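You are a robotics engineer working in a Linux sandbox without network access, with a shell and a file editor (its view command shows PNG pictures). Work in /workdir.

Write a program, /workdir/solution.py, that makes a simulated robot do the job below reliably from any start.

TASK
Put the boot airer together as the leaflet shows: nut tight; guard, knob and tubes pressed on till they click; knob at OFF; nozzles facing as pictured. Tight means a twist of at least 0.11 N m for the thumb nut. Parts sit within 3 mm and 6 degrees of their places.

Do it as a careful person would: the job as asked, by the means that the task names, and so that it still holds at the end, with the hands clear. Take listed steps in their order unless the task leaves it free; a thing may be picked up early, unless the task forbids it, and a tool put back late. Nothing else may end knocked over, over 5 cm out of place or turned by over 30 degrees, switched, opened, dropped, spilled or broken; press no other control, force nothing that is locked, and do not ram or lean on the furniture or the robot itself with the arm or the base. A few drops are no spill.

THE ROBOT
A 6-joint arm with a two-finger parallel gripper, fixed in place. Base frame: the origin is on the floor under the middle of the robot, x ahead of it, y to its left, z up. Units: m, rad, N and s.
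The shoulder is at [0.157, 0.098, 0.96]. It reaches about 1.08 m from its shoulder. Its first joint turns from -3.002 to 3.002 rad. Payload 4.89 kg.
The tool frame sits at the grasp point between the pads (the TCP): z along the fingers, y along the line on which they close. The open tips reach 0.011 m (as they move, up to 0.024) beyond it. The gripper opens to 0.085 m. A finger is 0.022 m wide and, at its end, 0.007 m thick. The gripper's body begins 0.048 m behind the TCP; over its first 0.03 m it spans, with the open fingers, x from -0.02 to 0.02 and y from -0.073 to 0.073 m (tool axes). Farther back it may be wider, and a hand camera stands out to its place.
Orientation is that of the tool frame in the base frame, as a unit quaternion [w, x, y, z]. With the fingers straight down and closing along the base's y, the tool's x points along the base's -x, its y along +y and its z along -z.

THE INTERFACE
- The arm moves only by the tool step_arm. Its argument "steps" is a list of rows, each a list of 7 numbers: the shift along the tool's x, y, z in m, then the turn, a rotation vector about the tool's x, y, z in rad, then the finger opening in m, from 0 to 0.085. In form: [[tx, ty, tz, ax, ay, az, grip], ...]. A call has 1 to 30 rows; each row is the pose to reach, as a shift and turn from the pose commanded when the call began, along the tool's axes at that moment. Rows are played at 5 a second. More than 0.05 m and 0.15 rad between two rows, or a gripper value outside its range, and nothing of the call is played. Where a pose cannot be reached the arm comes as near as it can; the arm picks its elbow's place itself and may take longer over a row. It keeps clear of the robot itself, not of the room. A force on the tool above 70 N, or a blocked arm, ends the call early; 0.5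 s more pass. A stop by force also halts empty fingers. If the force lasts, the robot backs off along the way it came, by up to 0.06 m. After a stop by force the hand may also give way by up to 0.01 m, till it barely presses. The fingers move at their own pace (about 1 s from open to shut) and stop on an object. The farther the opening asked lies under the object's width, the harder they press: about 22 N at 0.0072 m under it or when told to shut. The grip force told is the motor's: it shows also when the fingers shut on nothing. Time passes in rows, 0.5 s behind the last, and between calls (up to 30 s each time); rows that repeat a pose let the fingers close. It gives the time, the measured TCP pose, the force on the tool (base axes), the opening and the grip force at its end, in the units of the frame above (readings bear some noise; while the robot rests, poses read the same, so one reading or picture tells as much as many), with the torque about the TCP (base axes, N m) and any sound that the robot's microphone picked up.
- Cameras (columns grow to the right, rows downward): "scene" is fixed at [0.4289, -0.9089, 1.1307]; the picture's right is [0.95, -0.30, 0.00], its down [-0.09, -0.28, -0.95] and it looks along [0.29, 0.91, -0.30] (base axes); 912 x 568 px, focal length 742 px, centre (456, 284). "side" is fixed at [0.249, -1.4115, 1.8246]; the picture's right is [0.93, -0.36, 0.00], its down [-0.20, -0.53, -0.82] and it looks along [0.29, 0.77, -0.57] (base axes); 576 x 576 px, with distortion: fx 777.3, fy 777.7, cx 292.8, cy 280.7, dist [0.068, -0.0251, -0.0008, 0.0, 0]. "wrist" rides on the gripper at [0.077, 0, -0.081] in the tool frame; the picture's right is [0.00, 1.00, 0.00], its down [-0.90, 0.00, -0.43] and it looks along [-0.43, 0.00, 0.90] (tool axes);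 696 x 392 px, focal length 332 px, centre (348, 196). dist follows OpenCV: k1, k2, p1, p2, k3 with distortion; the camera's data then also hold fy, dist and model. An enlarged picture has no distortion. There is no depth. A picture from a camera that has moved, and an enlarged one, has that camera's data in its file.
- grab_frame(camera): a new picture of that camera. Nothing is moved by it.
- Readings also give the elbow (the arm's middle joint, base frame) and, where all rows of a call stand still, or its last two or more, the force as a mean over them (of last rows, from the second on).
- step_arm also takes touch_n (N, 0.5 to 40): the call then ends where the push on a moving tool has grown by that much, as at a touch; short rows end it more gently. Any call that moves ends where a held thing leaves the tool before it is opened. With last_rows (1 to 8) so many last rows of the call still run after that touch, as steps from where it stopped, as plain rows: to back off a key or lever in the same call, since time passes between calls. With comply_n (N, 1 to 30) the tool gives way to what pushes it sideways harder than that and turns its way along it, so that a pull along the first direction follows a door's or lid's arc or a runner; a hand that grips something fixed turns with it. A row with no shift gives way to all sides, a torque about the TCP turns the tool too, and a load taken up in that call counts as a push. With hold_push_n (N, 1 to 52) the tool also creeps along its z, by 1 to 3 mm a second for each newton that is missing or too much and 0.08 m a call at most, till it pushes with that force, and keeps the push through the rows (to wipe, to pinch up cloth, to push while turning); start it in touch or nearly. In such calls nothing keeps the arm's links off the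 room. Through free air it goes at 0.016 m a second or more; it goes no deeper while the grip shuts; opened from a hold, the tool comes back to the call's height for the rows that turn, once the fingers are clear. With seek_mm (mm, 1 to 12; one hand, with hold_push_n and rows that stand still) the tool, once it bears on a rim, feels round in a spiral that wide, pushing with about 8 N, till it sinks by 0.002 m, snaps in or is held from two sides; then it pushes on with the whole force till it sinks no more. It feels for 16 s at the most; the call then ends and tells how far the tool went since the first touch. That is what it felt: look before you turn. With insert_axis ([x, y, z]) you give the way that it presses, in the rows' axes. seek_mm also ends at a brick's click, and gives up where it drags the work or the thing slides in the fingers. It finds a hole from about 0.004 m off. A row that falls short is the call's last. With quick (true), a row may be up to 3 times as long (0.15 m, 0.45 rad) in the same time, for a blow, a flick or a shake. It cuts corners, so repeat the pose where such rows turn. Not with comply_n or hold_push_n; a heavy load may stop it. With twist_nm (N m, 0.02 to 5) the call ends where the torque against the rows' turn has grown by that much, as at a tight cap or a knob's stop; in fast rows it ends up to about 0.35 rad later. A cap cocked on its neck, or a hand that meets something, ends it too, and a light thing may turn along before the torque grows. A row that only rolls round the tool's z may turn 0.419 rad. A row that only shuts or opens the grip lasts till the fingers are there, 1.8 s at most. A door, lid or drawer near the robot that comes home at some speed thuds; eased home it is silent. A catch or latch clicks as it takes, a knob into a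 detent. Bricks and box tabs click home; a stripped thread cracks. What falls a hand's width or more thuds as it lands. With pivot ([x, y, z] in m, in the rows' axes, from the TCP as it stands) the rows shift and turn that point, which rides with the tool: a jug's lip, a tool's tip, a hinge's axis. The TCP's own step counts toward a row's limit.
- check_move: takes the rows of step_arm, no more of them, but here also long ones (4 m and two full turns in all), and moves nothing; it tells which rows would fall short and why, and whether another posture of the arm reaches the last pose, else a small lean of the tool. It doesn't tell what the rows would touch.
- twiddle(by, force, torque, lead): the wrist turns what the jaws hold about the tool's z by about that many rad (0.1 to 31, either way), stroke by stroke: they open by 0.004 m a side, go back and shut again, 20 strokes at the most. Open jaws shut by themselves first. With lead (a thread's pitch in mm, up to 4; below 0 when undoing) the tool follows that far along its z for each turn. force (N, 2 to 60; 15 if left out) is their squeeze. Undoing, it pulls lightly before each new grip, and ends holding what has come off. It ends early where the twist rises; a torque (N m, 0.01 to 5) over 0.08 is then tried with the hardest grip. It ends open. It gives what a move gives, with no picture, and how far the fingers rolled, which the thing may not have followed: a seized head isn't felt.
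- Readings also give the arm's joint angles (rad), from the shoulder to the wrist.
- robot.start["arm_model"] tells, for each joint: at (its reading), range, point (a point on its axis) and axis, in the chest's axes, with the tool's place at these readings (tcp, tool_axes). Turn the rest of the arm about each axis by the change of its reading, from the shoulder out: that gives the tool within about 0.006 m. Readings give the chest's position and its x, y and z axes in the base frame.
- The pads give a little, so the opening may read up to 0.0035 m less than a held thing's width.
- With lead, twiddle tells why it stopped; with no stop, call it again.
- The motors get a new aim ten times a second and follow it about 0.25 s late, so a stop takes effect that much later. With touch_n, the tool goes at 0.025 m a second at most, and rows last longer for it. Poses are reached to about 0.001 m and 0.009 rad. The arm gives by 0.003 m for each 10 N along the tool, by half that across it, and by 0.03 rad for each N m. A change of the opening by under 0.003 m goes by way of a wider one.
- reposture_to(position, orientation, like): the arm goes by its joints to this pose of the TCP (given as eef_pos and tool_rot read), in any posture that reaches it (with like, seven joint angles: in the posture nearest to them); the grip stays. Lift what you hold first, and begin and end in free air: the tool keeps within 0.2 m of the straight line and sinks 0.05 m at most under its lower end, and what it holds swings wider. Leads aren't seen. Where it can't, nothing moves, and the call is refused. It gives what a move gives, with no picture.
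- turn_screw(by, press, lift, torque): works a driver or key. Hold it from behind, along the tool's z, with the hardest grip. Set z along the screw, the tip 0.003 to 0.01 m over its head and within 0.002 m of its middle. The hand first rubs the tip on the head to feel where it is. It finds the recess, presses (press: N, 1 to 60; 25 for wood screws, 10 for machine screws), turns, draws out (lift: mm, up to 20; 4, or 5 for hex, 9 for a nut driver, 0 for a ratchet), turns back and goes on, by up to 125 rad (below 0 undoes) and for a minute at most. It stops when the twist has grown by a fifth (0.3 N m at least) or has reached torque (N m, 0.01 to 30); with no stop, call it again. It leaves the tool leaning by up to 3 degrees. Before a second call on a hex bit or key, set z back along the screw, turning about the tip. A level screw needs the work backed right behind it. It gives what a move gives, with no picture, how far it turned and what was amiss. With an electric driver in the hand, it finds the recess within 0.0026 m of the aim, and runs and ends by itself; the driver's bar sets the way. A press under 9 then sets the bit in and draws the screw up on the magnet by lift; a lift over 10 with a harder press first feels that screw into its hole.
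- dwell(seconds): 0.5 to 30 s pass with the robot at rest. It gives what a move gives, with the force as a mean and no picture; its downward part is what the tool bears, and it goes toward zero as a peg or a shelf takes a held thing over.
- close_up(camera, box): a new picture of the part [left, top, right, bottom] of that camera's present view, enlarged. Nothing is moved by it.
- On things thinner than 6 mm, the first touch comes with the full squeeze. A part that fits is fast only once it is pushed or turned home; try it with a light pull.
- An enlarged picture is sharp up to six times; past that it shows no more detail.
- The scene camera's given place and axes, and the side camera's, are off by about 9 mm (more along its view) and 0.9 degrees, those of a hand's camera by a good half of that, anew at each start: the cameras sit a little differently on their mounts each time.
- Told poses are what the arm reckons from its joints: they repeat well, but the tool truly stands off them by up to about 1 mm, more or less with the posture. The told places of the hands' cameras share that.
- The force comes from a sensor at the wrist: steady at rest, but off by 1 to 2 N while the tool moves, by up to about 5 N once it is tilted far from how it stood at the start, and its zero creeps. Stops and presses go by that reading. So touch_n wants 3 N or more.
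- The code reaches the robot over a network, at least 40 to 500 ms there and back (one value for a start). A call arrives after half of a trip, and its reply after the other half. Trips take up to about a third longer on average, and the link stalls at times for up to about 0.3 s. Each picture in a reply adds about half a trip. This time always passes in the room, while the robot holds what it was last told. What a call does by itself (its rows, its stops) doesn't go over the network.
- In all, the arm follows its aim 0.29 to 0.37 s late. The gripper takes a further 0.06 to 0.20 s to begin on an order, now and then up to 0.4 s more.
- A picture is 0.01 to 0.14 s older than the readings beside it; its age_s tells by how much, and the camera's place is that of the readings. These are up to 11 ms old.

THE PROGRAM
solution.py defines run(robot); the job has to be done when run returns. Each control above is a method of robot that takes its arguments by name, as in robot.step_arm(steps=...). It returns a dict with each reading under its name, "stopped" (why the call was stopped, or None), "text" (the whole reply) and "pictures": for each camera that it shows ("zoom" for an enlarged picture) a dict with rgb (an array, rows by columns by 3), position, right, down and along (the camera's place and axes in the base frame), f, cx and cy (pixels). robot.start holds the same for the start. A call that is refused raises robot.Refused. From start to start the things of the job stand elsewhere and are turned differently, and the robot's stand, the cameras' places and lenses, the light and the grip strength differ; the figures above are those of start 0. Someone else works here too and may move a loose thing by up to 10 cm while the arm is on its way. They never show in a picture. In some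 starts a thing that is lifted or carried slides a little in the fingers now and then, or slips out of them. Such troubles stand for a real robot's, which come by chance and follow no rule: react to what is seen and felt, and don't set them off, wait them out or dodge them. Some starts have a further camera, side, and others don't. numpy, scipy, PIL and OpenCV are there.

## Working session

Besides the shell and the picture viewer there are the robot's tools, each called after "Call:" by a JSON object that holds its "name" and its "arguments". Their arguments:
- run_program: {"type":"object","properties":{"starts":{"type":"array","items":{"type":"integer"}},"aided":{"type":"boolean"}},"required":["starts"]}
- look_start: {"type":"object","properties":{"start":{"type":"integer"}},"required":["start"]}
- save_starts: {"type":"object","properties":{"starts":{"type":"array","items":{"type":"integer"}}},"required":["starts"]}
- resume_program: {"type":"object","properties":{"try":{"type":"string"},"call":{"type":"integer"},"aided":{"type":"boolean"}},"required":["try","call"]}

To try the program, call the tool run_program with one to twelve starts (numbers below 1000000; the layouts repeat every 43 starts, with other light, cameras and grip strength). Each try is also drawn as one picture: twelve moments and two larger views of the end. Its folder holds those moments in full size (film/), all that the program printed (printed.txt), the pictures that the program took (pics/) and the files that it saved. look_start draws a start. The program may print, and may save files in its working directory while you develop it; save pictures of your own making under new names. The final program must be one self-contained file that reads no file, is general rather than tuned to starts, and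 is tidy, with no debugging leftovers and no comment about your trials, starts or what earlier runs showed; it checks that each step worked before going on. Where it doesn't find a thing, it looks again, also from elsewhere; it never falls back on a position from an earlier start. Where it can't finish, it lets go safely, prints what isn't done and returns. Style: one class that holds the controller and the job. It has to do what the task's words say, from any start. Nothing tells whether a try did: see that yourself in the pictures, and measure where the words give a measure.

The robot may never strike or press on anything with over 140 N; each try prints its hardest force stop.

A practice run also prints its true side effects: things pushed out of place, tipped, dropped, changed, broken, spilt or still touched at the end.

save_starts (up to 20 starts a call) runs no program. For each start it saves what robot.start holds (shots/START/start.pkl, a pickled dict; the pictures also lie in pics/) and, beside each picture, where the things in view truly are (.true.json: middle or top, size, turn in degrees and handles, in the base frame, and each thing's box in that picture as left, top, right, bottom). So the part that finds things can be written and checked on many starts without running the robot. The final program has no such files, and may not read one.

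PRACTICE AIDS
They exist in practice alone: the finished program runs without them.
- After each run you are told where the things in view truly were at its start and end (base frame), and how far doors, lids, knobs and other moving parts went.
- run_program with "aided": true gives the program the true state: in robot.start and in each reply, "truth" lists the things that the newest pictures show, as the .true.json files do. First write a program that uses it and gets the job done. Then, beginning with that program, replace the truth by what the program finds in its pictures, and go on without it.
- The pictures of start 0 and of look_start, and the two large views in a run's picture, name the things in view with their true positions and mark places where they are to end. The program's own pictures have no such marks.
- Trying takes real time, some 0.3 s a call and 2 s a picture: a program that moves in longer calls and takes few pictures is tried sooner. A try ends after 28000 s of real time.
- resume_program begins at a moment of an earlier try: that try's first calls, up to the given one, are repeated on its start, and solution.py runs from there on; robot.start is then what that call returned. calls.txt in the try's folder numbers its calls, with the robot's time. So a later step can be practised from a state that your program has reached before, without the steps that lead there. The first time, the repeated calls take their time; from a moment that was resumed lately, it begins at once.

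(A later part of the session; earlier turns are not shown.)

Call:
{"name": "run_program", "arguments": {"starts": [0,1,2,3,4,6,7,12,13,17,18,19]}}

```text
start 0: the program ran to its end; ended at 46 s after 32 calls; force stops 0; side effects: none; picture: runs/011_start0/film.png
truly, at the start (base frame, m): heater base middle [0.826, 0.023, 0.793], turned -89.0 degrees; fan wheel middle [0.564, 0.15, 0.759], turned -130.0 degrees; air filter middle [0.627, -0.006, 0.758], turned 90.0 degrees; seal ring middle [0.609, 0.329, 0.761], turned -89.0 degrees; boot nozzle middle [0.568, 0.529, 0.757], turned -64.0 degrees; drip collar middle [0.721, 0.497, 0.753], turned -86.0 degrees; seal ring middle [0.619, -0.29, 0.761], turned -89.0 degrees; boot nozzle middle [0.688, -0.306, 0.779], turned 81.0 degrees; drip collar middle [0.595, -0.377, 0.758], turned 68.0 degrees; seal ring middle [0.61, 0.254, 0.761], turned -89.0 degrees; mitten nozzle middle [0.889, 0.42, 0.789], turned -51.0 degrees; seal ring middle [0.618, -0.215, 0.761], turned -89.0 degrees; mitten nozzle middle [0.909, -0.18, 0.789], turned -42.0 degrees; thumb nut middle [0.556, 0.031, 0.751], turned 95.0 degrees; fan guard middle [0.669, 0.111, 0.775], turned 35.0 degrees; timer knob middle [0.652, -0.088, 0.759], turned 149.0 degrees
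truly, at the end (base frame, m): heater base middle [0.826, 0.023, 0.793], turned -89.0 degrees; fan wheel middle [0.564, 0.15, 0.759], turned -130.0 degrees; air filter middle [0.627, -0.006, 0.758], turned 90.0 degrees; seal ring middle [0.609, 0.329, 0.761], turned -89.0 degrees; boot nozzle middle [0.568, 0.529, 0.757], turned -64.0 degrees; drip collar middle [0.721, 0.497, 0.753], turned -86.0 degrees; seal ring middle [0.619, -0.29, 0.761], turned -89.0 degrees; boot nozzle middle [0.688, -0.306, 0.779], turned 81.0 degrees; drip collar middle [0.595, -0.377, 0.758], turned 68.0 degrees; seal ring middle [0.61, 0.254, 0.761], turned -89.0 degrees; mitten nozzle middle [0.889, 0.42, 0.789], turned -51.0 degrees; seal ring middle [0.618, -0.215, 0.761], turned -89.0 degrees; mitten nozzle middle [0.909, -0.18, 0.789], turned -42.0 degrees; thumb nut middle [0.556, 0.031, 0.751], turned 95.0 degrees; fan guard middle [0.669, 0.111, 0.775], turned 35.0 degrees; timer knob middle [0.652, -0.088, 0.759], turned 149.0 degrees
6.2 [-0.5  1.3  0.5] [-0.0023  0.0005 -0.0016] [0.14, 0.641, 0.0, 0.974, 1.644, 1.824, 1.525]
9.1 [-1.1  1.   0.2] [ 0.0003  0.002  -0.0027] [-0.37, 0.55, 0.0, 1.162, 1.607, 1.072, 0.958]
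13.0 [-1.7 -0.2 -0.4] [-0.0005 -0.     -0.0008] [-0.098, 0.944, 0.0, 0.469, 1.138, 1.644, -0.08]
16.8 [-0.6 -1.   0.2] [ 0.0016 -0.0021 -0.0007] [0.086, 0.595, 0.0, 1.127, 1.772, 2.075, -1.281]
19.7 [ 0.5 -1.1  0. ] [-0.0001 -0.0016 -0.0011] [-0.422, 0.592, 0.0, 1.037, 1.585, 1.311, -1.822]
True [0.82741504 0.02307401 0.74908735] [-0.00687637 -0.00015841  0.00433533] [-0.00014721 -0.00465677 -0.00396818]
23.5 [-0.9 -0.1  0.1] [ 0.0005 -0.0005 -0.002 ] [-0.6, 0.913, 0.0, 0.374, 1.3, 1.538, -0.604]
25.8 [-1.2 -0.1  0.2] [-0.0006 -0.0013 -0.0016] [-0.417, 0.876, 0.0, 0.431, 1.239, 1.511, -0.438]
28.2 [-1.3 -0.2  0.1] [-0.0003 -0.0006 -0.0002] [-0.14, 0.878, 0.0, 0.433, 1.234, 1.574, -0.143]
30.6 [-1.4 -0.2 -0.2] [-0.0012 -0.0008 -0.0012] [0.161, 0.96, 0.0, 0.276, 1.18, 1.658, 0.185]
32.9 [-1.6 -0.4  0.1] [-0.0004 -0.0015 -0.0004] [0.356, 0.979, 0.0, 0.239, 1.253, 1.634, 0.367]
35.1 [-1.2 -0.3  0.1] [-0.0009 -0.0009  0.0005] [0.548, 0.895, 0.0, 0.435, 1.07, 1.719, 0.632]
37.7 [-1.3 -0.2  0. ] [-0.0002 -0.0022 -0.0005] [0.22, 0.431, 0.0, 1.22, 1.491, 1.667, 0.262]
40.4 [-1.1 -0.2 -0.1] [-0.0001 -0.0014 -0.0011] [-0.185, 0.291, 0.0, 1.419, 1.587, 1.593, -0.182]
43.0 [-1.3 -0.5 -0.4] [ 0.0002 -0.0002 -0.0016] [-0.569, 0.414, 0.0, 1.244, 1.464, 1.517, -0.607]
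45.6 [-1.1 -0.4 -0.3] [ 0.0012 -0.0015 -0.0023] [-0.833, 0.827, 0.0, 0.553, 1.077, 1.497, -0.908]
True [0.8274031  0.02298249 0.74930485] [-0.00710168  0.0004026   0.00409558] [ 0.00114438 -0.00446958 -0.00742929]
2 /workdir/runs/011_start0 True

start 1: the program ran to its end; ended at 48 s after 32 calls; force stops 0; side effects: none; picture: runs/011_start1/film.png
truly, at the start (base frame, m): heater base middle [0.624, 0.045, 0.793], turned -89.0 degrees; fan wheel middle [0.42, 0.214, 0.759], turned 102.0 degrees; air filter middle [0.43, -0.067, 0.758], turned -84.0 degrees; seal ring middle [0.407, 0.351, 0.761], turned -89.0 degrees; boot nozzle middle [0.572, 0.489, 0.779], turned 73.0 degrees; drip collar middle [0.62, 0.321, 0.758], turned 125.0 degrees; seal ring middle [0.417, -0.269, 0.761], turned -89.0 degrees; boot nozzle middle [0.396, -0.14, 0.779], turned 86.0 degrees; drip collar middle [0.497, -0.17, 0.758], turned 121.0 degrees; seal ring middle [0.408, 0.276, 0.761], turned -89.0 degrees; mitten nozzle middle [0.589, 0.238, 0.789], turned -174.0 degrees; seal ring middle [0.416, -0.194, 0.761], turned -89.0 degrees; mitten nozzle middle [0.552, -0.343, 0.789], turned -44.0 degrees; thumb nut middle [0.609, 0.418, 0.755], turned -68.0 degrees; fan guard middle [0.378, 0.028, 0.775], turned 67.0 degrees; timer knob middle [0.355, -0.066, 0.755], turned -144.0 degrees
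truly, at the end (base frame, m): heater base middle [0.624, 0.045, 0.793], turned -89.0 degrees; fan wheel middle [0.42, 0.214, 0.759], turned 102.0 degrees; air filter middle [0.43, -0.067, 0.758], turned -84.0 degrees; seal ring middle [0.407, 0.351, 0.761], turned -89.0 degrees; boot nozzle middle [0.572, 0.489, 0.779], turned 73.0 degrees; drip collar middle [0.62, 0.321, 0.758], turned 125.0 degrees; seal ring middle [0.417, -0.269, 0.761], turned -89.0 degrees; boot nozzle middle [0.396, -0.14, 0.779], turned 86.0 degrees; drip collar middle [0.497, -0.17, 0.758], turned 121.0 degrees; seal ring middle [0.408, 0.276, 0.761], turned -89.0 degrees; mitten nozzle middle [0.589, 0.238, 0.789], turned -174.0 degrees; seal ring middle [0.416, -0.194, 0.761], turned -89.0 degrees; mitten nozzle middle [0.552, -0.343, 0.789], turned -44.0 degrees; thumb nut middle [0.609, 0.418, 0.755], turned -68.0 degrees; fan guard middle [0.378, 0.028, 0.775], turned 67.0 degrees; timer knob middle [0.355, -0.066, 0.755], turned -144.0 degrees
5.9 [ 0.3 -1.1 -0.2] [ 0.003   0.0009 -0.0006] [0.22, 0.166, 0.0, 1.674, 1.868, 1.831, 1.599]
8.8 [-0.  -0.9 -0.2] [ 0.0014 -0.0012  0.0014] [-0.496, 0.073, 0.0, 1.81, 1.709, 1.086, 0.822]
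12.8 [ 0.4 -0.2  0.3] [-0.0009  0.0027  0.0005] [-0.12, 0.611, 0.0, 1.105, 1.199, 1.634, -0.103]
16.8 [-0.   1.1 -0.4] [-0.0019  0.0001  0.0003] [0.14, 0.145, 0.0, 1.772, 1.937, 2.072, -1.218]
19.7 [-0.1  0.8  0. ] [-0.0017 -0.0015  0.0015] [-0.55, 0.12, 0.0, 1.696, 1.726, 1.332, -1.96]
True [0.62347994 0.04497689 0.75007503] [ 0.0022746   0.00430602 -0.00462523] [-0.00396111 -0.00615795  0.0016131 ]
23.7 [ 0.6 -0.5  0.2] [-0.0005  0.0016  0.0014] [-0.824, 0.74, 0.0, 0.653, 1.133, 1.463, -0.894]
26.4 [ 0.8 -0.2 -0.2] [-0.0005  0.0017  0.0017] [-0.541, 0.36, 0.0, 1.265, 1.482, 1.494, -0.579]
29.1 [ 0.7  0.2 -0. ] [-0.0013  0.0009 -0.0001] [-0.148, 0.262, 0.0, 1.405, 1.583, 1.58, -0.152]
31.9 [ 0.8 -0.1 -0.3] [-0.0012  0.0011  0.0004] [0.262, 0.422, 0.0, 1.183, 1.499, 1.67, 0.297]
34.5 [0.8 0.1 0.1] [-0.0012  0.0017  0.0002] [0.581, 0.965, 0.0, 0.241, 0.991, 1.728, 0.658]
37.3 [ 0.8 -0.1 -0. ] [-0.0016  0.0023 -0.001 ] [0.74, 0.464, 0.0, 1.152, 1.344, 1.676, 0.812]
40.0 [0.7 0.  0. ] [0.0008 0.0027 0.0009] [0.358, 0.024, 0.0, 1.724, 1.573, 1.648, 0.396]
42.7 [ 0.9 -0.1 -0.1] [0.0013 0.0002 0.0007] [-0.229, -0.208, 0.0, 1.939, 1.607, 1.595, -0.223]
45.5 [ 0.6 -0.2  0.1] [0.0001 0.0018 0.0003] [-0.759, -0.061, 0.0, 1.805, 1.55, 1.56, -0.792]
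48.2 [ 0.7  0.1 -0.3] [0.0005 0.0002 0.0015] [-1.045, 0.347, 0.0, 1.314, 1.344, 1.56, -1.112]
True [0.62357114 0.0449813  0.74963482] [ 0.00217859  0.00400604 -0.00437664] [-0.00475442 -0.0058326   0.00159017]
2 /workdir/runs/011_start1 True

start 2: the program ran to its end; ended at 60 s after 32 calls; force stops 0; side effects: none; picture: runs/011_start2/film.png
truly, at the start (base frame, m): heater base middle [0.625, -0.015, 0.793], turned -90.0 degrees; fan wheel middle [0.591, 0.202, 0.759], turned 43.0 degrees; air filter middle [0.367, 0.034, 0.758], turned 23.0 degrees; seal ring middle [0.413, 0.295, 0.761], turned -90.0 degrees; boot nozzle middle [0.391, 0.419, 0.779], turned -175.0 degrees; drip collar middle [0.509, 0.465, 0.748], turned 164.0 degrees; seal ring middle [0.413, -0.325, 0.761], turned -90.0 degrees; boot nozzle middle [0.452, -0.085, 0.779], turned -86.0 degrees; drip collar middle [0.506, -0.436, 0.758], turned -45.0 degrees; seal ring middle [0.413, 0.22, 0.761], turned -90.0 degrees; mitten nozzle middle [0.799, 0.279, 0.755], turned 67.0 degrees; seal ring middle [0.413, -0.25, 0.761], turned -90.0 degrees; mitten nozzle middle [0.414, -0.176, 0.789], turned 109.0 degrees; thumb nut middle [0.583, 0.275, 0.755], turned 33.0 degrees; fan guard middle [0.457, 0.122, 0.775], turned -172.0 degrees; timer knob middle [0.375, -0.03, 0.759], turned 93.0 degrees
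truly, at the end (base frame, m): heater base middle [0.625, -0.015, 0.793], turned -90.0 degrees; fan wheel middle [0.591, 0.202, 0.759], turned 43.0 degrees; air filter middle [0.367, 0.034, 0.758], turned 23.0 degrees; seal ring middle [0.413, 0.295, 0.761], turned -90.0 degrees; boot nozzle middle [0.391, 0.419, 0.779], turned -175.0 degrees; drip collar middle [0.509, 0.465, 0.748], turned 164.0 degrees; seal ring middle [0.413, -0.325, 0.761], turned -90.0 degrees; boot nozzle middle [0.452, -0.085, 0.779], turned -86.0 degrees; drip collar middle [0.506, -0.436, 0.758], turned -45.0 degrees; seal ring middle [0.413, 0.22, 0.761], turned -90.0 degrees; mitten nozzle middle [0.799, 0.279, 0.755], turned 67.0 degrees; seal ring middle [0.413, -0.25, 0.761], turned -90.0 degrees; mitten nozzle middle [0.414, -0.176, 0.789], turned 109.0 degrees; thumb nut middle [0.583, 0.275, 0.755], turned 33.0 degrees; fan guard middle [0.457, 0.122, 0.775], turned -172.0 degrees; timer knob middle [0.375, -0.03, 0.759], turned 93.0 degrees
7.2 [-1.   0.2  0. ] [ 0.0001  0.0001 -0.0004] [0.115, 0.141, 0.0, 1.705, 1.885, 1.824, 1.508]
10.8 [-1.1  0.2 -0.5] [ 0.0023 -0.0014  0.0004] [-0.579, 0.113, 0.0, 1.747, 1.649, 1.112, 0.724]
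15.4 [-0.8 -0.7 -0.1] [0.0004 0.0008 0.0014] [-0.197, 0.613, 0.0, 1.1, 1.206, 1.669, -0.173]
20.1 [ 0.  -0.3  0.2] [-0.0014  0.0001  0.0002] [0.037, 0.113, 0.0, 1.829, 2.025, 2.073, -1.339]
23.7 [ 0.7 -0.5 -0.2] [-0.0022  0.0019 -0.0003] [-0.639, 0.152, 0.0, 1.662, 1.717, 1.328, -2.039]
True [ 0.62511969 -0.01577308  0.74961156] [-0.00270921 -0.00203364 -0.00356674] [-0.01342059 -0.0062578  -0.0026038 ]
28.4 [-0.6 -1.1 -0.3] [ 0.0012  0.0013 -0.    ] [-0.873, 0.92, 0.0, 0.321, 0.977, 1.487, -0.948]
31.8 [-0.2 -0.9 -0.1] [ 0.0012  0.0011 -0.0006] [-0.616, 0.412, 0.0, 1.19, 1.459, 1.517, -0.646]
35.2 [-0.2 -0.8  0.1] [0.0003 0.0008 0.0006] [-0.246, 0.262, 0.0, 1.407, 1.592, 1.588, -0.246]
38.6 [-0.3 -1.   0.1] [0.0002 0.0009 0.    ] [0.173, 0.379, 0.0, 1.25, 1.524, 1.689, 0.209]
42.0 [-0.6 -0.5  0.3] [0.0004 0.0001 0.0002] [0.511, 0.784, 0.0, 0.586, 1.162, 1.745, 0.592]
45.5 [-0.3 -0.6  0. ] [-0.0002  0.0005 -0.0002] [0.663, 0.374, 0.0, 1.286, 1.381, 1.693, 0.738]
48.9 [-0.5 -0.6  0.1] [ 0.0011  0.0009 -0.0003] [0.244, -0.037, 0.0, 1.785, 1.581, 1.67, 0.288]
52.3 [-0.6 -0.7  0.3] [0.0013 0.0015 0.0001] [-0.36, -0.202, 0.0, 1.939, 1.616, 1.618, -0.361]
55.7 [-0.6 -0.5 -0.6] [-0.0004  0.0017  0.0018] [-0.845, 0.005, 0.0, 1.738, 1.55, 1.581, -0.869]
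59.1 [-0.6 -0.7 -0.5] [ 0.0006  0.0013 -0.0007] [-1.096, 0.435, 0.0, 1.187, 1.319, 1.574, -1.162]
True [ 0.62513545 -0.01571269  0.74950688] [-0.00280372 -0.00207339 -0.00353325] [-0.01355958 -0.00576659 -0.00223104]
2 /workdir/runs/011_start2 True

start 3: the program ran to its end; ended at 54 s after 32 calls; force stops 0; side effects: none; picture: runs/011_start3/film.png
truly, at the start (base frame, m): heater base middle [0.784, 0.144, 0.793], turned -90.0 degrees; fan wheel middle [0.585, 0.31, 0.759], turned -83.0 degrees; air filter middle [0.646, -0.036, 0.758], turned 41.0 degrees; seal ring middle [0.569, 0.452, 0.761], turned -90.0 degrees; boot nozzle middle [0.727, 0.512, 0.779], turned -22.0 degrees; drip collar middle [0.64, 0.62, 0.753], turned 37.0 degrees; seal ring middle [0.574, -0.168, 0.761], turned -90.0 degrees; boot nozzle middle [0.704, -0.301, 0.779], turned 9.0 degrees; drip collar middle [0.546, -0.252, 0.758], turned -69.0 degrees; seal ring middle [0.57, 0.377, 0.761], turned -90.0 degrees; mitten nozzle middle [0.755, 0.352, 0.789], turned -167.0 degrees; seal ring middle [0.573, -0.093, 0.761], turned -90.0 degrees; mitten nozzle middle [0.863, -0.22, 0.789], turned -18.0 degrees; thumb nut middle [0.541, 0.534, 0.755], turned 146.0 degrees; fan guard middle [0.556, 0.226, 0.775], turned 112.0 degrees; timer knob middle [0.535, 0.044, 0.759], turned -9.0 degrees
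truly, at the end (base frame, m): heater base middle [0.784, 0.144, 0.793], turned -90.0 degrees; fan wheel middle [0.585, 0.31, 0.759], turned -83.0 degrees; air filter middle [0.646, -0.036, 0.758], turned 41.0 degrees; seal ring middle [0.569, 0.452, 0.761], turned -90.0 degrees; boot nozzle middle [0.727, 0.512, 0.779], turned -22.0 degrees; drip collar middle [0.64, 0.62, 0.753], turned 37.0 degrees; seal ring middle [0.574, -0.168, 0.761], turned -90.0 degrees; boot nozzle middle [0.704, -0.301, 0.779], turned 9.0 degrees; drip collar middle [0.546, -0.252, 0.758], turned -69.0 degrees; seal ring middle [0.57, 0.377, 0.761], turned -90.0 degrees; mitten nozzle middle [0.755, 0.352, 0.789], turned -167.0 degrees; seal ring middle [0.573, -0.093, 0.761], turned -90.0 degrees; mitten nozzle middle [0.863, -0.22, 0.789], turned -18.0 degrees; thumb nut middle [0.541, 0.534, 0.755], turned 146.0 degrees; fan guard middle [0.556, 0.226, 0.775], turned 112.0 degrees; timer knob middle [0.535, 0.044, 0.759], turned -9.0 degrees
6.7 [ 0.8 -1.4  0. ] [0.0014 0.0013 0.0009] [0.316, 0.634, 0.0, 0.949, 1.569, 1.829, 1.707]
10.0 [-0.2 -1.5 -0. ] [-0.0002 -0.0003  0.0012] [-0.223, 0.387, 0.0, 1.395, 1.756, 1.066, 1.122]
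14.3 [0.9 0.4 0.8] [-0.0024  0.0019  0.0005] [0.009, 0.998, 0.0, 0.347, 0.953, 1.543, 0.002]
18.9 [-0.7  1.5 -0.4] [-0.0009  0.0006  0.0003] [0.262, 0.564, 0.0, 1.129, 1.648, 2.075, -1.084]
22.2 [-0.3  0.9 -0. ] [0.0005 0.0011 0.0025] [-0.284, 0.4, 0.0, 1.307, 1.702, 1.316, -1.676]
True [0.78261892 0.1445847  0.75015247] [-0.00240621  0.00047325  0.01235533] [-0.00072159 -0.00760573 -0.00243229]
26.5 [1.1 0.2 0.6] [-0.0009  0.002   0.0017] [-0.576, 0.894, 0.0, 0.384, 1.14, 1.445, -0.627]
29.5 [0.9 0.2 0.5] [-0.0025  0.0004  0.0019] [-0.319, 0.735, 0.0, 0.682, 1.297, 1.471, -0.356]
32.7 [0.8 0.3 0. ] [-0.0019  0.0016  0.0017] [0.012, 0.744, 0.0, 0.67, 1.332, 1.564, 0.012]
35.6 [ 1.1  0.5 -0.1] [-0.0015  0.0022  0.0001] [0.288, 0.876, 0.0, 0.435, 1.272, 1.614, 0.302]
38.3 [0.9 0.  0. ] [-0.0014 -0.0001  0.0016] [0.44, 0.929, 0.0, 0.347, 1.347, 1.538, 0.431]
41.2 [0.8 0.1 0.2] [-0.0005  0.0015  0.0004] [0.651, 0.967, 0.0, 0.298, 1.061, 1.635, 0.693]
44.2 [1.  0.4 0.5] [-0.001   0.0004  0.0007] [0.417, 0.496, 0.0, 1.119, 1.433, 1.644, 0.456]
47.4 [1.1 0.6 0.6] [-0.001   0.0003  0.0021] [0.016, 0.223, 0.0, 1.506, 1.602, 1.567, 0.014]
50.5 [0.9 0.4 0.3] [-0.0008  0.0005  0.001 ] [-0.426, 0.216, 0.0, 1.506, 1.541, 1.499, -0.463]
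53.6 [1.  0.1 0.3] [-0.0018 -0.0002 -0.0007] [-0.764, 0.469, 0.0, 1.143, 1.321, 1.473, -0.84]
True [0.7827423  0.14458719 0.75003342] [-0.00239613  0.00053008  0.01234949] [-0.00072737 -0.00795107 -0.00378179]
2 /workdir/runs/011_start3 True

start 4: the program ran to its end; ended at 57 s after 32 calls; force stops 0; side effects: none; picture: runs/011_start4/film.png
truly, at the start (base frame, m): heater base middle [0.734, 0.107, 0.793], turned -90.0 degrees; fan wheel middle [0.558, 0.045, 0.759], turned -169.0 degrees; air filter middle [0.479, 0.033, 0.758], turned -66.0 degrees; seal ring middle [0.52, 0.415, 0.761], turned -90.0 degrees; boot nozzle middle [0.668, 0.451, 0.779], turned -18.0 degrees; drip collar middle [0.536, 0.577, 0.754], turned 55.0 degrees; seal ring middle [0.525, -0.205, 0.761], turned -90.0 degrees; boot nozzle middle [0.664, -0.226, 0.779], turned -113.0 degrees; drip collar middle [0.548, -0.31, 0.758], turned -166.0 degrees; seal ring middle [0.52, 0.34, 0.761], turned -90.0 degrees; mitten nozzle middle [0.485, 0.465, 0.789], turned 0.0 degrees; seal ring middle [0.524, -0.13, 0.761], turned -90.0 degrees; mitten nozzle middle [0.755, -0.102, 0.789], turned 90.0 degrees; thumb nut middle [0.486, 0.285, 0.755], turned 88.0 degrees; fan guard middle [0.49, 0.179, 0.775], turned 20.0 degrees; timer knob middle [0.566, 0.118, 0.759], turned 67.0 degrees
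truly, at the end (base frame, m): heater base middle [0.734, 0.107, 0.793], turned -90.0 degrees; fan wheel middle [0.558, 0.045, 0.759], turned -169.0 degrees; air filter middle [0.479, 0.033, 0.758], turned -66.0 degrees; seal ring middle [0.52, 0.415, 0.761], turned -90.0 degrees; boot nozzle middle [0.668, 0.451, 0.779], turned -18.0 degrees; drip collar middle [0.536, 0.577, 0.754], turned 55.0 degrees; seal ring middle [0.525, -0.205, 0.761], turned -90.0 degrees; boot nozzle middle [0.664, -0.226, 0.779], turned -113.0 degrees; drip collar middle [0.548, -0.31, 0.758], turned -166.0 degrees; seal ring middle [0.52, 0.34, 0.761], turned -90.0 degrees; mitten nozzle middle [0.485, 0.465, 0.789], turned 0.0 degrees; seal ring middle [0.524, -0.13, 0.761], turned -90.0 degrees; mitten nozzle middle [0.755, -0.102, 0.789], turned 90.0 degrees; thumb nut middle [0.486, 0.285, 0.755], turned 88.0 degrees; fan guard middle [0.49, 0.179, 0.775], turned 20.0 degrees; timer knob middle [0.566, 0.118, 0.759], turned 67.0 degrees
6.6 [ 0.8  0.6 -0. ] [-0.0005  0.0013 -0.001 ] [0.276, 0.469, 0.0, 1.227, 1.703, 1.831, 1.667]
10.1 [0.3 0.4 0.2] [-0.0003  0.0003  0.0007] [-0.307, 0.297, 0.0, 1.527, 1.751, 1.066, 1.03]
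14.6 [-0.9  0.7 -0.7] [ 0.0015  0.0016 -0.0019] [-0.03, 1.038, 0.0, 0.3, 0.822, 1.583, -0.028]
19.1 [-0.9 -0.3 -0.2] [-0.0005 -0.      0.0015] [0.215, 0.429, 0.0, 1.353, 1.758, 2.077, -1.129]
22.6 [-0.7 -0.2  0.3] [ 0.0009 -0.0002 -0.0004] [-0.368, 0.325, 0.0, 1.422, 1.712, 1.314, -1.77]
True [0.73470866 0.10782782 0.74941978] [ 0.00094709 -0.00301008  0.00682   ] [-0.00560268 -0.00395271  0.0043885 ]
27.2 [-0.7  0.8  0.1] [-0.0009  0.0014 -0.0007] [-0.656, 0.888, 0.0, 0.393, 1.086, 1.445, -0.721]
30.3 [-0.5  0.4 -0.2] [-0.0019 -0.0001 -0.0004] [-0.387, 0.602, 0.0, 0.906, 1.379, 1.477, -0.421]
33.7 [-0.6  1.  -0.5] [-0.001  -0.0001 -0.0005] [-0.038, 0.565, 0.0, 0.972, 1.457, 1.569, -0.038]
37.0 [-0.4  0.6 -0.5] [-0.0006  0.0003 -0.0004] [0.304, 0.848, 0.0, 0.482, 1.213, 1.672, 0.335]
39.9 [-0.8  0.8 -0.1] [-0.0017 -0.0007 -0.0004] [0.452, 0.843, 0.0, 0.499, 1.351, 1.576, 0.459]
43.0 [-0.7  0.8 -0.1] [-0.002  -0.0008 -0.0017] [0.702, 0.88, 0.0, 0.459, 1.059, 1.684, 0.777]
46.2 [-0.6  1.  -0.4] [-0.0002 -0.0007 -0.0008] [0.393, 0.339, 0.0, 1.351, 1.515, 1.646, 0.433]
49.5 [-0.6  0.8 -0.4] [-0.0015 -0.0013  0.0001] [-0.056, 0.096, 0.0, 1.658, 1.625, 1.573, -0.058]
52.8 [-0.5  0.8 -0.5] [-0.0008  0.001  -0.0009] [-0.525, 0.127, 0.0, 1.614, 1.555, 1.513, -0.562]
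56.0 [-0.6  0.5 -0.1] [-0.0005  0.002  -0.0007] [-0.852, 0.429, 0.0, 1.199, 1.328, 1.504, -0.922]
True [0.73469917 0.10782146 0.74945516] [ 0.00107005 -0.00294947  0.00681305] [-0.00534469 -0.00451924  0.00451117]
2 /workdir/runs/011_start4 True

start 6: the program ran to its end; ended at 50 s after 32 calls; force stops 0; side effects: none; picture: runs/011_start6/film.png
truly, at the start (base frame, m): heater base middle [0.725, 0.185, 0.793], turned -90.0 degrees; fan wheel middle [0.59, 0.253, 0.759], turned 164.0 degrees; air filter middle [0.505, 0.122, 0.758], turned 23.0 degrees; seal ring middle [0.513, 0.495, 0.761], turned -90.0 degrees; boot nozzle middle [0.612, 0.654, 0.769], turned 40.0 degrees; drip collar middle [0.526, 0.605, 0.758], turned 2.0 degrees; seal ring middle [0.513, -0.125, 0.761], turned -90.0 degrees; boot nozzle middle [0.537, 0.044, 0.779], turned -76.0 degrees; drip collar middle [0.759, -0.207, 0.758], turned 75.0 degrees; seal ring middle [0.513, 0.42, 0.761], turned -90.0 degrees; mitten nozzle middle [0.656, 0.555, 0.789], turned 119.0 degrees; seal ring middle [0.513, -0.05, 0.761], turned -90.0 degrees; mitten nozzle middle [0.903, -0.186, 0.755], turned -85.0 degrees; thumb nut middle [0.697, 0.444, 0.755], turned -179.0 degrees; fan guard middle [0.478, 0.23, 0.775], turned -4.0 degrees; timer knob middle [0.83, -0.066, 0.759], turned -16.0 degrees
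truly, at the end (base frame, m): heater base middle [0.725, 0.185, 0.793], turned -90.0 degrees; fan wheel middle [0.59, 0.253, 0.759], turned 164.0 degrees; air filter middle [0.505, 0.122, 0.758], turned 23.0 degrees; seal ring middle [0.513, 0.495, 0.761], turned -90.0 degrees; boot nozzle middle [0.612, 0.654, 0.769], turned 40.0 degrees; drip collar middle [0.526, 0.605, 0.758], turned 2.0 degrees; seal ring middle [0.513, -0.125, 0.761], turned -90.0 degrees; boot nozzle middle [0.537, 0.044, 0.779], turned -76.0 degrees; drip collar middle [0.759, -0.207, 0.758], turned 75.0 degrees; seal ring middle [0.513, 0.42, 0.761], turned -90.0 degrees; mitten nozzle middle [0.656, 0.555, 0.789], turned 119.0 degrees; seal ring middle [0.513, -0.05, 0.761], turned -90.0 degrees; mitten nozzle middle [0.903, -0.186, 0.755], turned -85.0 degrees; thumb nut middle [0.697, 0.444, 0.755], turned -179.0 degrees; fan guard middle [0.478, 0.23, 0.775], turned -4.0 degrees; timer knob middle [0.83, -0.066, 0.759], turned -16.0 degrees
6.3 [-1.4 -0.2  0.2] [0.0003 0.0002 0.0008] [0.368, 0.538, 0.0, 1.127, 1.642, 1.829, 1.766]
9.4 [-1.6 -0.6 -0.7] [-0.     -0.0018  0.0004] [-0.206, 0.281, 0.0, 1.573, 1.834, 1.063, 1.14]
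13.5 [-0.  -1.3  0.2] [-0.0002  0.0006  0.0024] [0.049, 1.042, 0.0, 0.304, 0.833, 1.548, 0.042]
17.6 [0.7 0.2 0.7] [-0.0007  0.0006  0.002 ] [0.311, 0.482, 0.0, 1.271, 1.674, 2.068, -1.021]
20.7 [1.2 0.1 0. ] [0.0014 0.0018 0.0015] [-0.272, 0.286, 0.0, 1.496, 1.777, 1.312, -1.665]
True [0.72435882 0.18338961 0.74926873] [ 5.84030496e-03 -8.10537193e-05  2.67287900e-03] [0.00035238 0.00666094 0.00568383]
24.8 [ 0.1 -1.3 -0. ] [ 0.0004 -0.001   0.0005] [-0.606, 0.764, 0.0, 0.618, 1.159, 1.412, -0.682]
27.6 [ 0.2 -1.3 -0.3] [ 0.0009 -0.0002  0.0024] [-0.288, 0.536, 0.0, 1.012, 1.426, 1.475, -0.323]
30.5 [ 0.1 -1.4  0.2] [0.0005 0.0002 0.001 ] [0.068, 0.583, 0.0, 0.939, 1.44, 1.564, 0.07]
33.3 [-0.1 -1.2  0.2] [ 0.0002  0.0006 -0.0005] [0.38, 0.915, 0.0, 0.361, 1.18, 1.642, 0.405]
35.6 [ 0.2 -1.6 -0.1] [ 0.0017 -0.0009  0.0019] [0.485, 0.86, 0.0, 0.48, 1.395, 1.506, 0.476]
38.2 [-0.3 -0.9  0.5] [0.0021 0.0018 0.0016] [0.726, 0.93, 0.0, 0.377, 1.093, 1.613, 0.763]
41.0 [-0.1 -0.9  0.4] [0.0023 0.0011 0.0022] [0.506, 0.447, 0.0, 1.194, 1.449, 1.628, 0.552]
43.9 [ 0.2 -1.3  0.2] [0.0003 0.0016 0.0012] [0.098, 0.12, 0.0, 1.627, 1.62, 1.564, 0.098]
46.7 [-0.  -1.6 -0.2] [ 0.0008  0.0009 -0.0002] [-0.398, 0.065, 0.0, 1.681, 1.566, 1.499, -0.435]
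49.6 [-0.1 -1.1 -0. ] [ 0.0013  0.001  -0.0001] [-0.782, 0.291, 0.0, 1.391, 1.389, 1.485, -0.86]
True [0.7244292  0.18344236 0.74927903] [ 5.84999750e-03 -6.51984049e-05  2.62644664e-03] [0.00029978 0.00691208 0.00580398]
2 /workdir/runs/011_start6 True

start 7: the program ran to its end; ended at 50 s after 32 calls; force stops 0; side effects: none; picture: runs/011_start7/film.png
truly, at the start (base frame, m): heater base middle [0.727, 0.19, 0.793], turned -90.0 degrees; fan wheel middle [0.594, 0.434, 0.759], turned 0.0 degrees; air filter middle [0.524, 0.026, 0.758], turned -99.0 degrees; seal ring middle [0.514, 0.499, 0.761], turned -90.0 degrees; boot nozzle middle [0.686, 0.413, 0.779], turned 174.0 degrees; drip collar middle [0.693, 0.622, 0.758], turned -167.0 degrees; seal ring middle [0.516, -0.121, 0.761], turned -90.0 degrees; boot nozzle middle [0.832, -0.18, 0.779], turned -28.0 degrees; drip collar middle [0.51, -0.279, 0.754], turned -4.0 degrees; seal ring middle [0.514, 0.424, 0.761], turned -90.0 degrees; mitten nozzle middle [0.577, 0.657, 0.779], turned 110.0 degrees; seal ring middle [0.516, -0.046, 0.761], turned -90.0 degrees; mitten nozzle middle [0.696, -0.066, 0.789], turned 109.0 degrees; thumb nut middle [0.466, 0.46, 0.755], turned -66.0 degrees; fan guard middle [0.566, 0.153, 0.775], turned -118.0 degrees; timer knob middle [0.672, -0.187, 0.759], turned -36.0 degrees
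truly, at the end (base frame, m): heater base middle [0.727, 0.19, 0.793], turned -90.0 degrees; fan wheel middle [0.594, 0.434, 0.759], turned 0.0 degrees; air filter middle [0.524, 0.026, 0.758], turned -99.0 degrees; seal ring middle [0.514, 0.499, 0.761], turned -90.0 degrees; boot nozzle middle [0.686, 0.413, 0.779], turned 174.0 degrees; drip collar middle [0.693, 0.622, 0.758], turned -167.0 degrees; seal ring middle [0.516, -0.121, 0.761], turned -90.0 degrees; boot nozzle middle [0.832, -0.18, 0.779], turned -28.0 degrees; drip collar middle [0.51, -0.279, 0.754], turned -4.0 degrees; seal ring middle [0.514, 0.424, 0.761], turned -90.0 degrees; mitten nozzle middle [0.577, 0.657, 0.779], turned 110.0 degrees; seal ring middle [0.516, -0.046, 0.761], turned -90.0 degrees; mitten nozzle middle [0.696, -0.066, 0.789], turned 109.0 degrees; thumb nut middle [0.466, 0.46, 0.755], turned -66.0 degrees; fan guard middle [0.566, 0.153, 0.775], turned -118.0 degrees; timer knob middle [0.672, -0.187, 0.759], turned -36.0 degrees
7.0 [-0.1 -1.   0.3] [ 0.0005  0.0017 -0.0003] [0.389, 0.607, 0.0, 1.037, 1.604, 1.819, 1.787]
10.1 [-0.3 -1.3 -0.2] [ 0.0003 -0.0008  0.0004] [-0.164, 0.305, 0.0, 1.573, 1.887, 1.07, 1.192]
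14.1 [ 0.6 -0.5  0.5] [ 0.0014  0.0006 -0.0016] [0.066, 1.0, 0.0, 0.408, 0.932, 1.524, 0.056]
18.1 [-0.1  1.2  0.4] [-0.003   0.0014 -0.0012] [0.34, 0.532, 0.0, 1.223, 1.663, 2.075, -0.993]
21.1 [ 0.7  1.1 -0.2] [-0.0008  0.0023  0.0002] [-0.234, 0.293, 0.0, 1.517, 1.829, 1.316, -1.62]
True [0.72505683 0.18990269 0.74969733] [-0.00078162  0.00068613 -0.01047642] [-0.00222016 -0.00820476 -0.0043158 ]
25.2 [ 1.2 -0.4  0. ] [-0.     -0.0001 -0.0011] [-0.597, 0.768, 0.0, 0.613, 1.152, 1.412, -0.674]
28.0 [ 1.  -0.3  0.5] [0.0003 0.0012 0.0011] [-0.281, 0.531, 0.0, 1.019, 1.433, 1.475, -0.318]
30.9 [ 0.9 -0.5  0.3] [-0.0002  0.0016  0.0002] [0.075, 0.592, 0.0, 0.929, 1.438, 1.562, 0.079]
33.7 [ 0.9 -0.3  0.4] [-0.0003  0.0009  0.0011] [0.382, 0.946, 0.0, 0.293, 1.14, 1.632, 0.41]
35.9 [ 0.9 -0.4  0.1] [ 0.0003  0.0008 -0.0002] [0.49, 0.869, 0.0, 0.463, 1.386, 1.506, 0.471]
38.5 [ 0.5 -0.4  0.4] [ 0.0003  0.0025 -0.0013] [0.728, 0.969, 0.0, 0.297, 1.051, 1.604, 0.77]
41.4 [0.9 0.1 0.2] [-0.0006  0.0017  0.0001] [0.511, 0.454, 0.0, 1.18, 1.447, 1.623, 0.548]
44.2 [ 1.  -0.4  0.7] [0.0014 0.0015 0.0002] [0.103, 0.127, 0.0, 1.618, 1.614, 1.555, 0.101]
47.0 [ 0.8 -0.2  0.2] [ 0.0004  0.0002 -0.0003] [-0.387, 0.063, 0.0, 1.682, 1.567, 1.496, -0.424]
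49.9 [ 0.9 -0.6  0.3] [-0.0005  0.0003  0.0014] [-0.778, 0.284, 0.0, 1.403, 1.391, 1.478, -0.855]
True [0.72510045 0.18979495 0.74990935] [-0.0009721   0.00093749 -0.0107385 ] [-0.00166894 -0.00802852 -0.00668994]
2 /workdir/runs/011_start7 True

start 12: the program ran to its end; ended at 51 s after 32 calls; force stops 0; side effects: none; picture: runs/011_start12/film.png
truly, at the start (base frame, m): heater base middle [0.776, 0.032, 0.793], turned -89.0 degrees; fan wheel middle [0.627, 0.164, 0.759], turned -89.0 degrees; air filter middle [0.549, -0.067, 0.758], turned 169.0 degrees; seal ring middle [0.558, 0.338, 0.761], turned -89.0 degrees; boot nozzle middle [0.711, 0.322, 0.779], turned -133.0 degrees; drip collar middle [0.818, 0.437, 0.758], turned 18.0 degrees; seal ring middle [0.571, -0.282, 0.761], turned -89.0 degrees; boot nozzle middle [0.879, -0.284, 0.779], turned 158.0 degrees; drip collar middle [0.775, -0.179, 0.758], turned 101.0 degrees; seal ring middle [0.56, 0.263, 0.761], turned -89.0 degrees; mitten nozzle middle [0.618, 0.25, 0.789], turned -4.0 degrees; seal ring middle [0.569, -0.207, 0.761], turned -89.0 degrees; mitten nozzle middle [0.806, -0.389, 0.789], turned 128.0 degrees; thumb nut middle [0.529, 0.444, 0.755], turned 1.0 degrees; fan guard middle [0.603, 0.068, 0.775], turned 12.0 degrees; timer knob middle [0.693, -0.37, 0.759], turned -15.0 degrees
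truly, at the end (base frame, m): heater base middle [0.776, 0.032, 0.793], turned -89.0 degrees; fan wheel middle [0.627, 0.164, 0.759], turned -89.0 degrees; air filter middle [0.549, -0.067, 0.758], turned 169.0 degrees; seal ring middle [0.558, 0.338, 0.761], turned -89.0 degrees; boot nozzle middle [0.711, 0.322, 0.779], turned -133.0 degrees; drip collar middle [0.818, 0.437, 0.758], turned 18.0 degrees; seal ring middle [0.571, -0.282, 0.761], turned -89.0 degrees; boot nozzle middle [0.879, -0.284, 0.779], turned 158.0 degrees; drip collar middle [0.775, -0.179, 0.758], turned 101.0 degrees; seal ring middle [0.56, 0.263, 0.761], turned -89.0 degrees; mitten nozzle middle [0.618, 0.25, 0.789], turned -4.0 degrees; seal ring middle [0.569, -0.207, 0.761], turned -89.0 degrees; mitten nozzle middle [0.806, -0.389, 0.789], turned 128.0 degrees; thumb nut middle [0.529, 0.444, 0.755], turned 1.0 degrees; fan guard middle [0.603, 0.068, 0.775], turned 12.0 degrees; timer knob middle [0.693, -0.37, 0.759], turned -15.0 degrees
5.7 [-0.4  0.6 -0.1] [-0.0001 -0.0002 -0.0007] [0.15, 0.482, 0.0, 1.23, 1.752, 1.831, 1.536]
8.9 [-1.1  0.7 -0.1] [ 0.0015 -0.0006 -0.0005] [-0.408, 0.421, 0.0, 1.356, 1.648, 1.073, 0.908]
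13.1 [-1.1 -0.6 -0.5] [0.0005 0.0004 0.0005] [-0.115, 1.011, 0.0, 0.358, 0.937, 1.639, -0.094]
17.3 [ 0.4 -0.6  0.5] [-0.0004  0.0019 -0.0005] [0.086, 0.457, 0.0, 1.347, 1.855, 2.073, -1.281]
20.5 [ 0.5 -0.8  0. ] [-0.0018  0.0018 -0.0006] [-0.457, 0.464, 0.0, 1.229, 1.634, 1.321, -1.861]
True [0.77745548 0.03064596 0.74998994] [-0.00127406  0.00355207  0.00528276] [-0.0041699   0.00500899 -0.00371833]
24.7 [-0.8 -0.6 -0.1] [0.0012 0.0015 0.0007] [-0.639, 0.878, 0.0, 0.426, 1.25, 1.518, -0.654]
27.3 [-0.9 -0.7 -0.4] [-0.0001  0.0003 -0.0002] [-0.454, 0.836, 0.0, 0.494, 1.192, 1.487, -0.487]
30.3 [-0.8 -0.5 -0.1] [ 0.0008 -0.0008 -0.0003] [-0.14, 0.67, 0.0, 0.798, 1.391, 1.567, -0.141]
33.3 [-0.9 -0.5 -0.1] [ 0.0003  0.0006 -0.0004] [0.197, 0.869, 0.0, 0.45, 1.211, 1.682, 0.229]
35.9 [-0.8 -0.4  0.3] [ 0.0008  0.0013 -0.0013] [0.4, 0.927, 0.0, 0.34, 1.248, 1.648, 0.421]
38.7 [-1.1 -0.4 -0. ] [ 0.0011 -0.0007 -0.0001] [0.592, 0.728, 0.0, 0.735, 1.204, 1.709, 0.667]
41.7 [-0.9 -0.2 -0.1] [ 0.0023  0.0016 -0.0001] [0.255, 0.321, 0.0, 1.374, 1.534, 1.67, 0.297]
44.7 [-1.2 -0.5 -0.3] [0.0027 0.002  0.0002] [-0.19, 0.176, 0.0, 1.564, 1.611, 1.592, -0.19]
47.6 [-0.9 -0.6 -0.3] [0.0007 0.0009 0.    ] [-0.597, 0.295, 0.0, 1.4, 1.503, 1.532, -0.634]
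50.6 [-0.9 -0.7 -0.3] [ 0.0013 -0.0001  0.0016] [-0.873, 0.682, 0.0, 0.801, 1.176, 1.51, -0.942]
True [0.77755233 0.03077387 0.74973894] [-0.00119835  0.00353504  0.0054248 ] [-0.0042036   0.00510506 -0.00065694]
2 /workdir/runs/011_start12 True

start 13: the program ran to its end; ended at 46 s after 32 calls; force stops 0; side effects: none; picture: runs/011_start13/film.png
truly, at the start (base frame, m): heater base middle [0.775, 0.035, 0.793], turned -90.0 degrees; fan wheel middle [0.566, 0.079, 0.759], turned 173.0 degrees; air filter middle [0.621, -0.056, 0.758], turned 51.0 degrees; seal ring middle [0.563, 0.345, 0.761], turned -90.0 degrees; boot nozzle middle [0.741, 0.34, 0.779], turned -5.0 degrees; drip collar middle [0.587, 0.492, 0.756], turned -120.0 degrees; seal ring middle [0.563, -0.275, 0.761], turned -90.0 degrees; boot nozzle middle [0.646, -0.223, 0.779], turned 126.0 degrees; drip collar middle [0.563, -0.446, 0.748], turned 113.0 degrees; seal ring middle [0.563, 0.27, 0.761], turned -90.0 degrees; mitten nozzle middle [0.831, 0.364, 0.789], turned 39.0 degrees; seal ring middle [0.563, -0.2, 0.761], turned -90.0 degrees; mitten nozzle middle [0.752, -0.35, 0.789], turned 155.0 degrees; thumb nut middle [0.502, 0.396, 0.75], turned 126.0 degrees; fan guard middle [0.524, -0.105, 0.775], turned 164.0 degrees; timer knob middle [0.616, 0.21, 0.759], turned 48.0 degrees
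truly, at the end (base frame, m): heater base middle [0.775, 0.035, 0.793], turned -90.0 degrees; fan wheel middle [0.566, 0.079, 0.759], turned 173.0 degrees; air filter middle [0.621, -0.056, 0.758], turned 51.0 degrees; seal ring middle [0.563, 0.345, 0.761], turned -90.0 degrees; boot nozzle middle [0.741, 0.34, 0.779], turned -5.0 degrees; drip collar middle [0.587, 0.492, 0.756], turned -120.0 degrees; seal ring middle [0.563, -0.275, 0.761], turned -90.0 degrees; boot nozzle middle [0.646, -0.223, 0.779], turned 126.0 degrees; drip collar middle [0.563, -0.446, 0.748], turned 113.0 degrees; seal ring middle [0.563, 0.27, 0.761], turned -90.0 degrees; mitten nozzle middle [0.831, 0.364, 0.789], turned 39.0 degrees; seal ring middle [0.563, -0.2, 0.761], turned -90.0 degrees; mitten nozzle middle [0.752, -0.35, 0.789], turned 155.0 degrees; thumb nut middle [0.502, 0.396, 0.75], turned 126.0 degrees; fan guard middle [0.524, -0.105, 0.775], turned 164.0 degrees; timer knob middle [0.616, 0.21, 0.759], turned 48.0 degrees
5.9 [-0.9 -0.3  0. ] [ 0.0005 -0.0026 -0.001 ] [0.159, 0.503, 0.0, 1.215, 1.747, 1.827, 1.543]
8.8 [-1.5 -0.3 -0.5] [-0.0001 -0.0014  0.0014] [-0.394, 0.422, 0.0, 1.368, 1.676, 1.082, 0.927]
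12.7 [-0.6 -1.1 -0. ] [0.0028 0.0007 0.0018] [-0.112, 1.011, 0.0, 0.374, 0.956, 1.625, -0.094]
16.5 [ 0.6 -0.3  1. ] [-0.0019  0.0021  0.0012] [0.096, 0.476, 0.0, 1.333, 1.845, 2.077, -1.267]
19.4 [ 1.4 -0.4 -0.1] [-0.0004  0.0024  0.0003] [-0.45, 0.456, 0.0, 1.265, 1.672, 1.314, -1.852]
True [0.77519765 0.03197567 0.74818281] [-0.00263582 -0.00283144 -0.00096237] [-0.01583796 -0.00119464 -0.00304957]
23.5 [-0.1 -1.2 -0.1] [ 0.0028  0.0012 -0.001 ] [-0.642, 0.82, 0.0, 0.534, 1.307, 1.525, -0.653]
25.8 [-0.4 -1.3 -0.1] [ 0.0025  0.0004 -0.0002] [-0.454, 0.789, 0.0, 0.586, 1.244, 1.496, -0.494]
28.4 [ 0.2 -1.3 -0. ] [ 0.0014  0.002  -0.0003] [-0.131, 0.674, 0.0, 0.798, 1.391, 1.585, -0.131]
31.1 [-0.  -1.   0.1] [0.0032 0.0005 0.0007] [0.199, 0.904, 0.0, 0.382, 1.173, 1.682, 0.234]
33.4 [ 0.1 -1.3  0. ] [ 0.0019  0.0001 -0.0003] [0.401, 0.981, 0.0, 0.243, 1.203, 1.656, 0.428]
35.6 [-0.5 -0.3  0.3] [ 0.0014  0.001  -0.0001] [0.593, 0.775, 0.0, 0.654, 1.162, 1.714, 0.672]
38.3 [-0.3 -1.3  0.1] [ 0.002   0.0016 -0.0003] [0.264, 0.346, 0.0, 1.347, 1.52, 1.672, 0.302]
40.9 [-0.1 -1.3  0.2] [0.0023 0.0022 0.0008] [-0.176, 0.171, 0.0, 1.573, 1.614, 1.599, -0.166]
43.6 [-0.3 -1.3 -0.1] [0.0021 0.0014 0.002 ] [-0.59, 0.276, 0.0, 1.431, 1.518, 1.538, -0.625]
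46.2 [-0.  -1.2 -0.1] [0.0016 0.002  0.0016] [-0.878, 0.637, 0.0, 0.88, 1.215, 1.513, -0.946]
True [0.77516452 0.03222785 0.74798481] [-0.00298959 -0.00299326 -0.00073164] [-0.01630331  0.0008198  -0.00169033]
2 /workdir/runs/011_start13 True

start 17: the program ran to its end; ended at 50 s after 32 calls; force stops 0; side effects: none; picture: runs/011_start17/film.png
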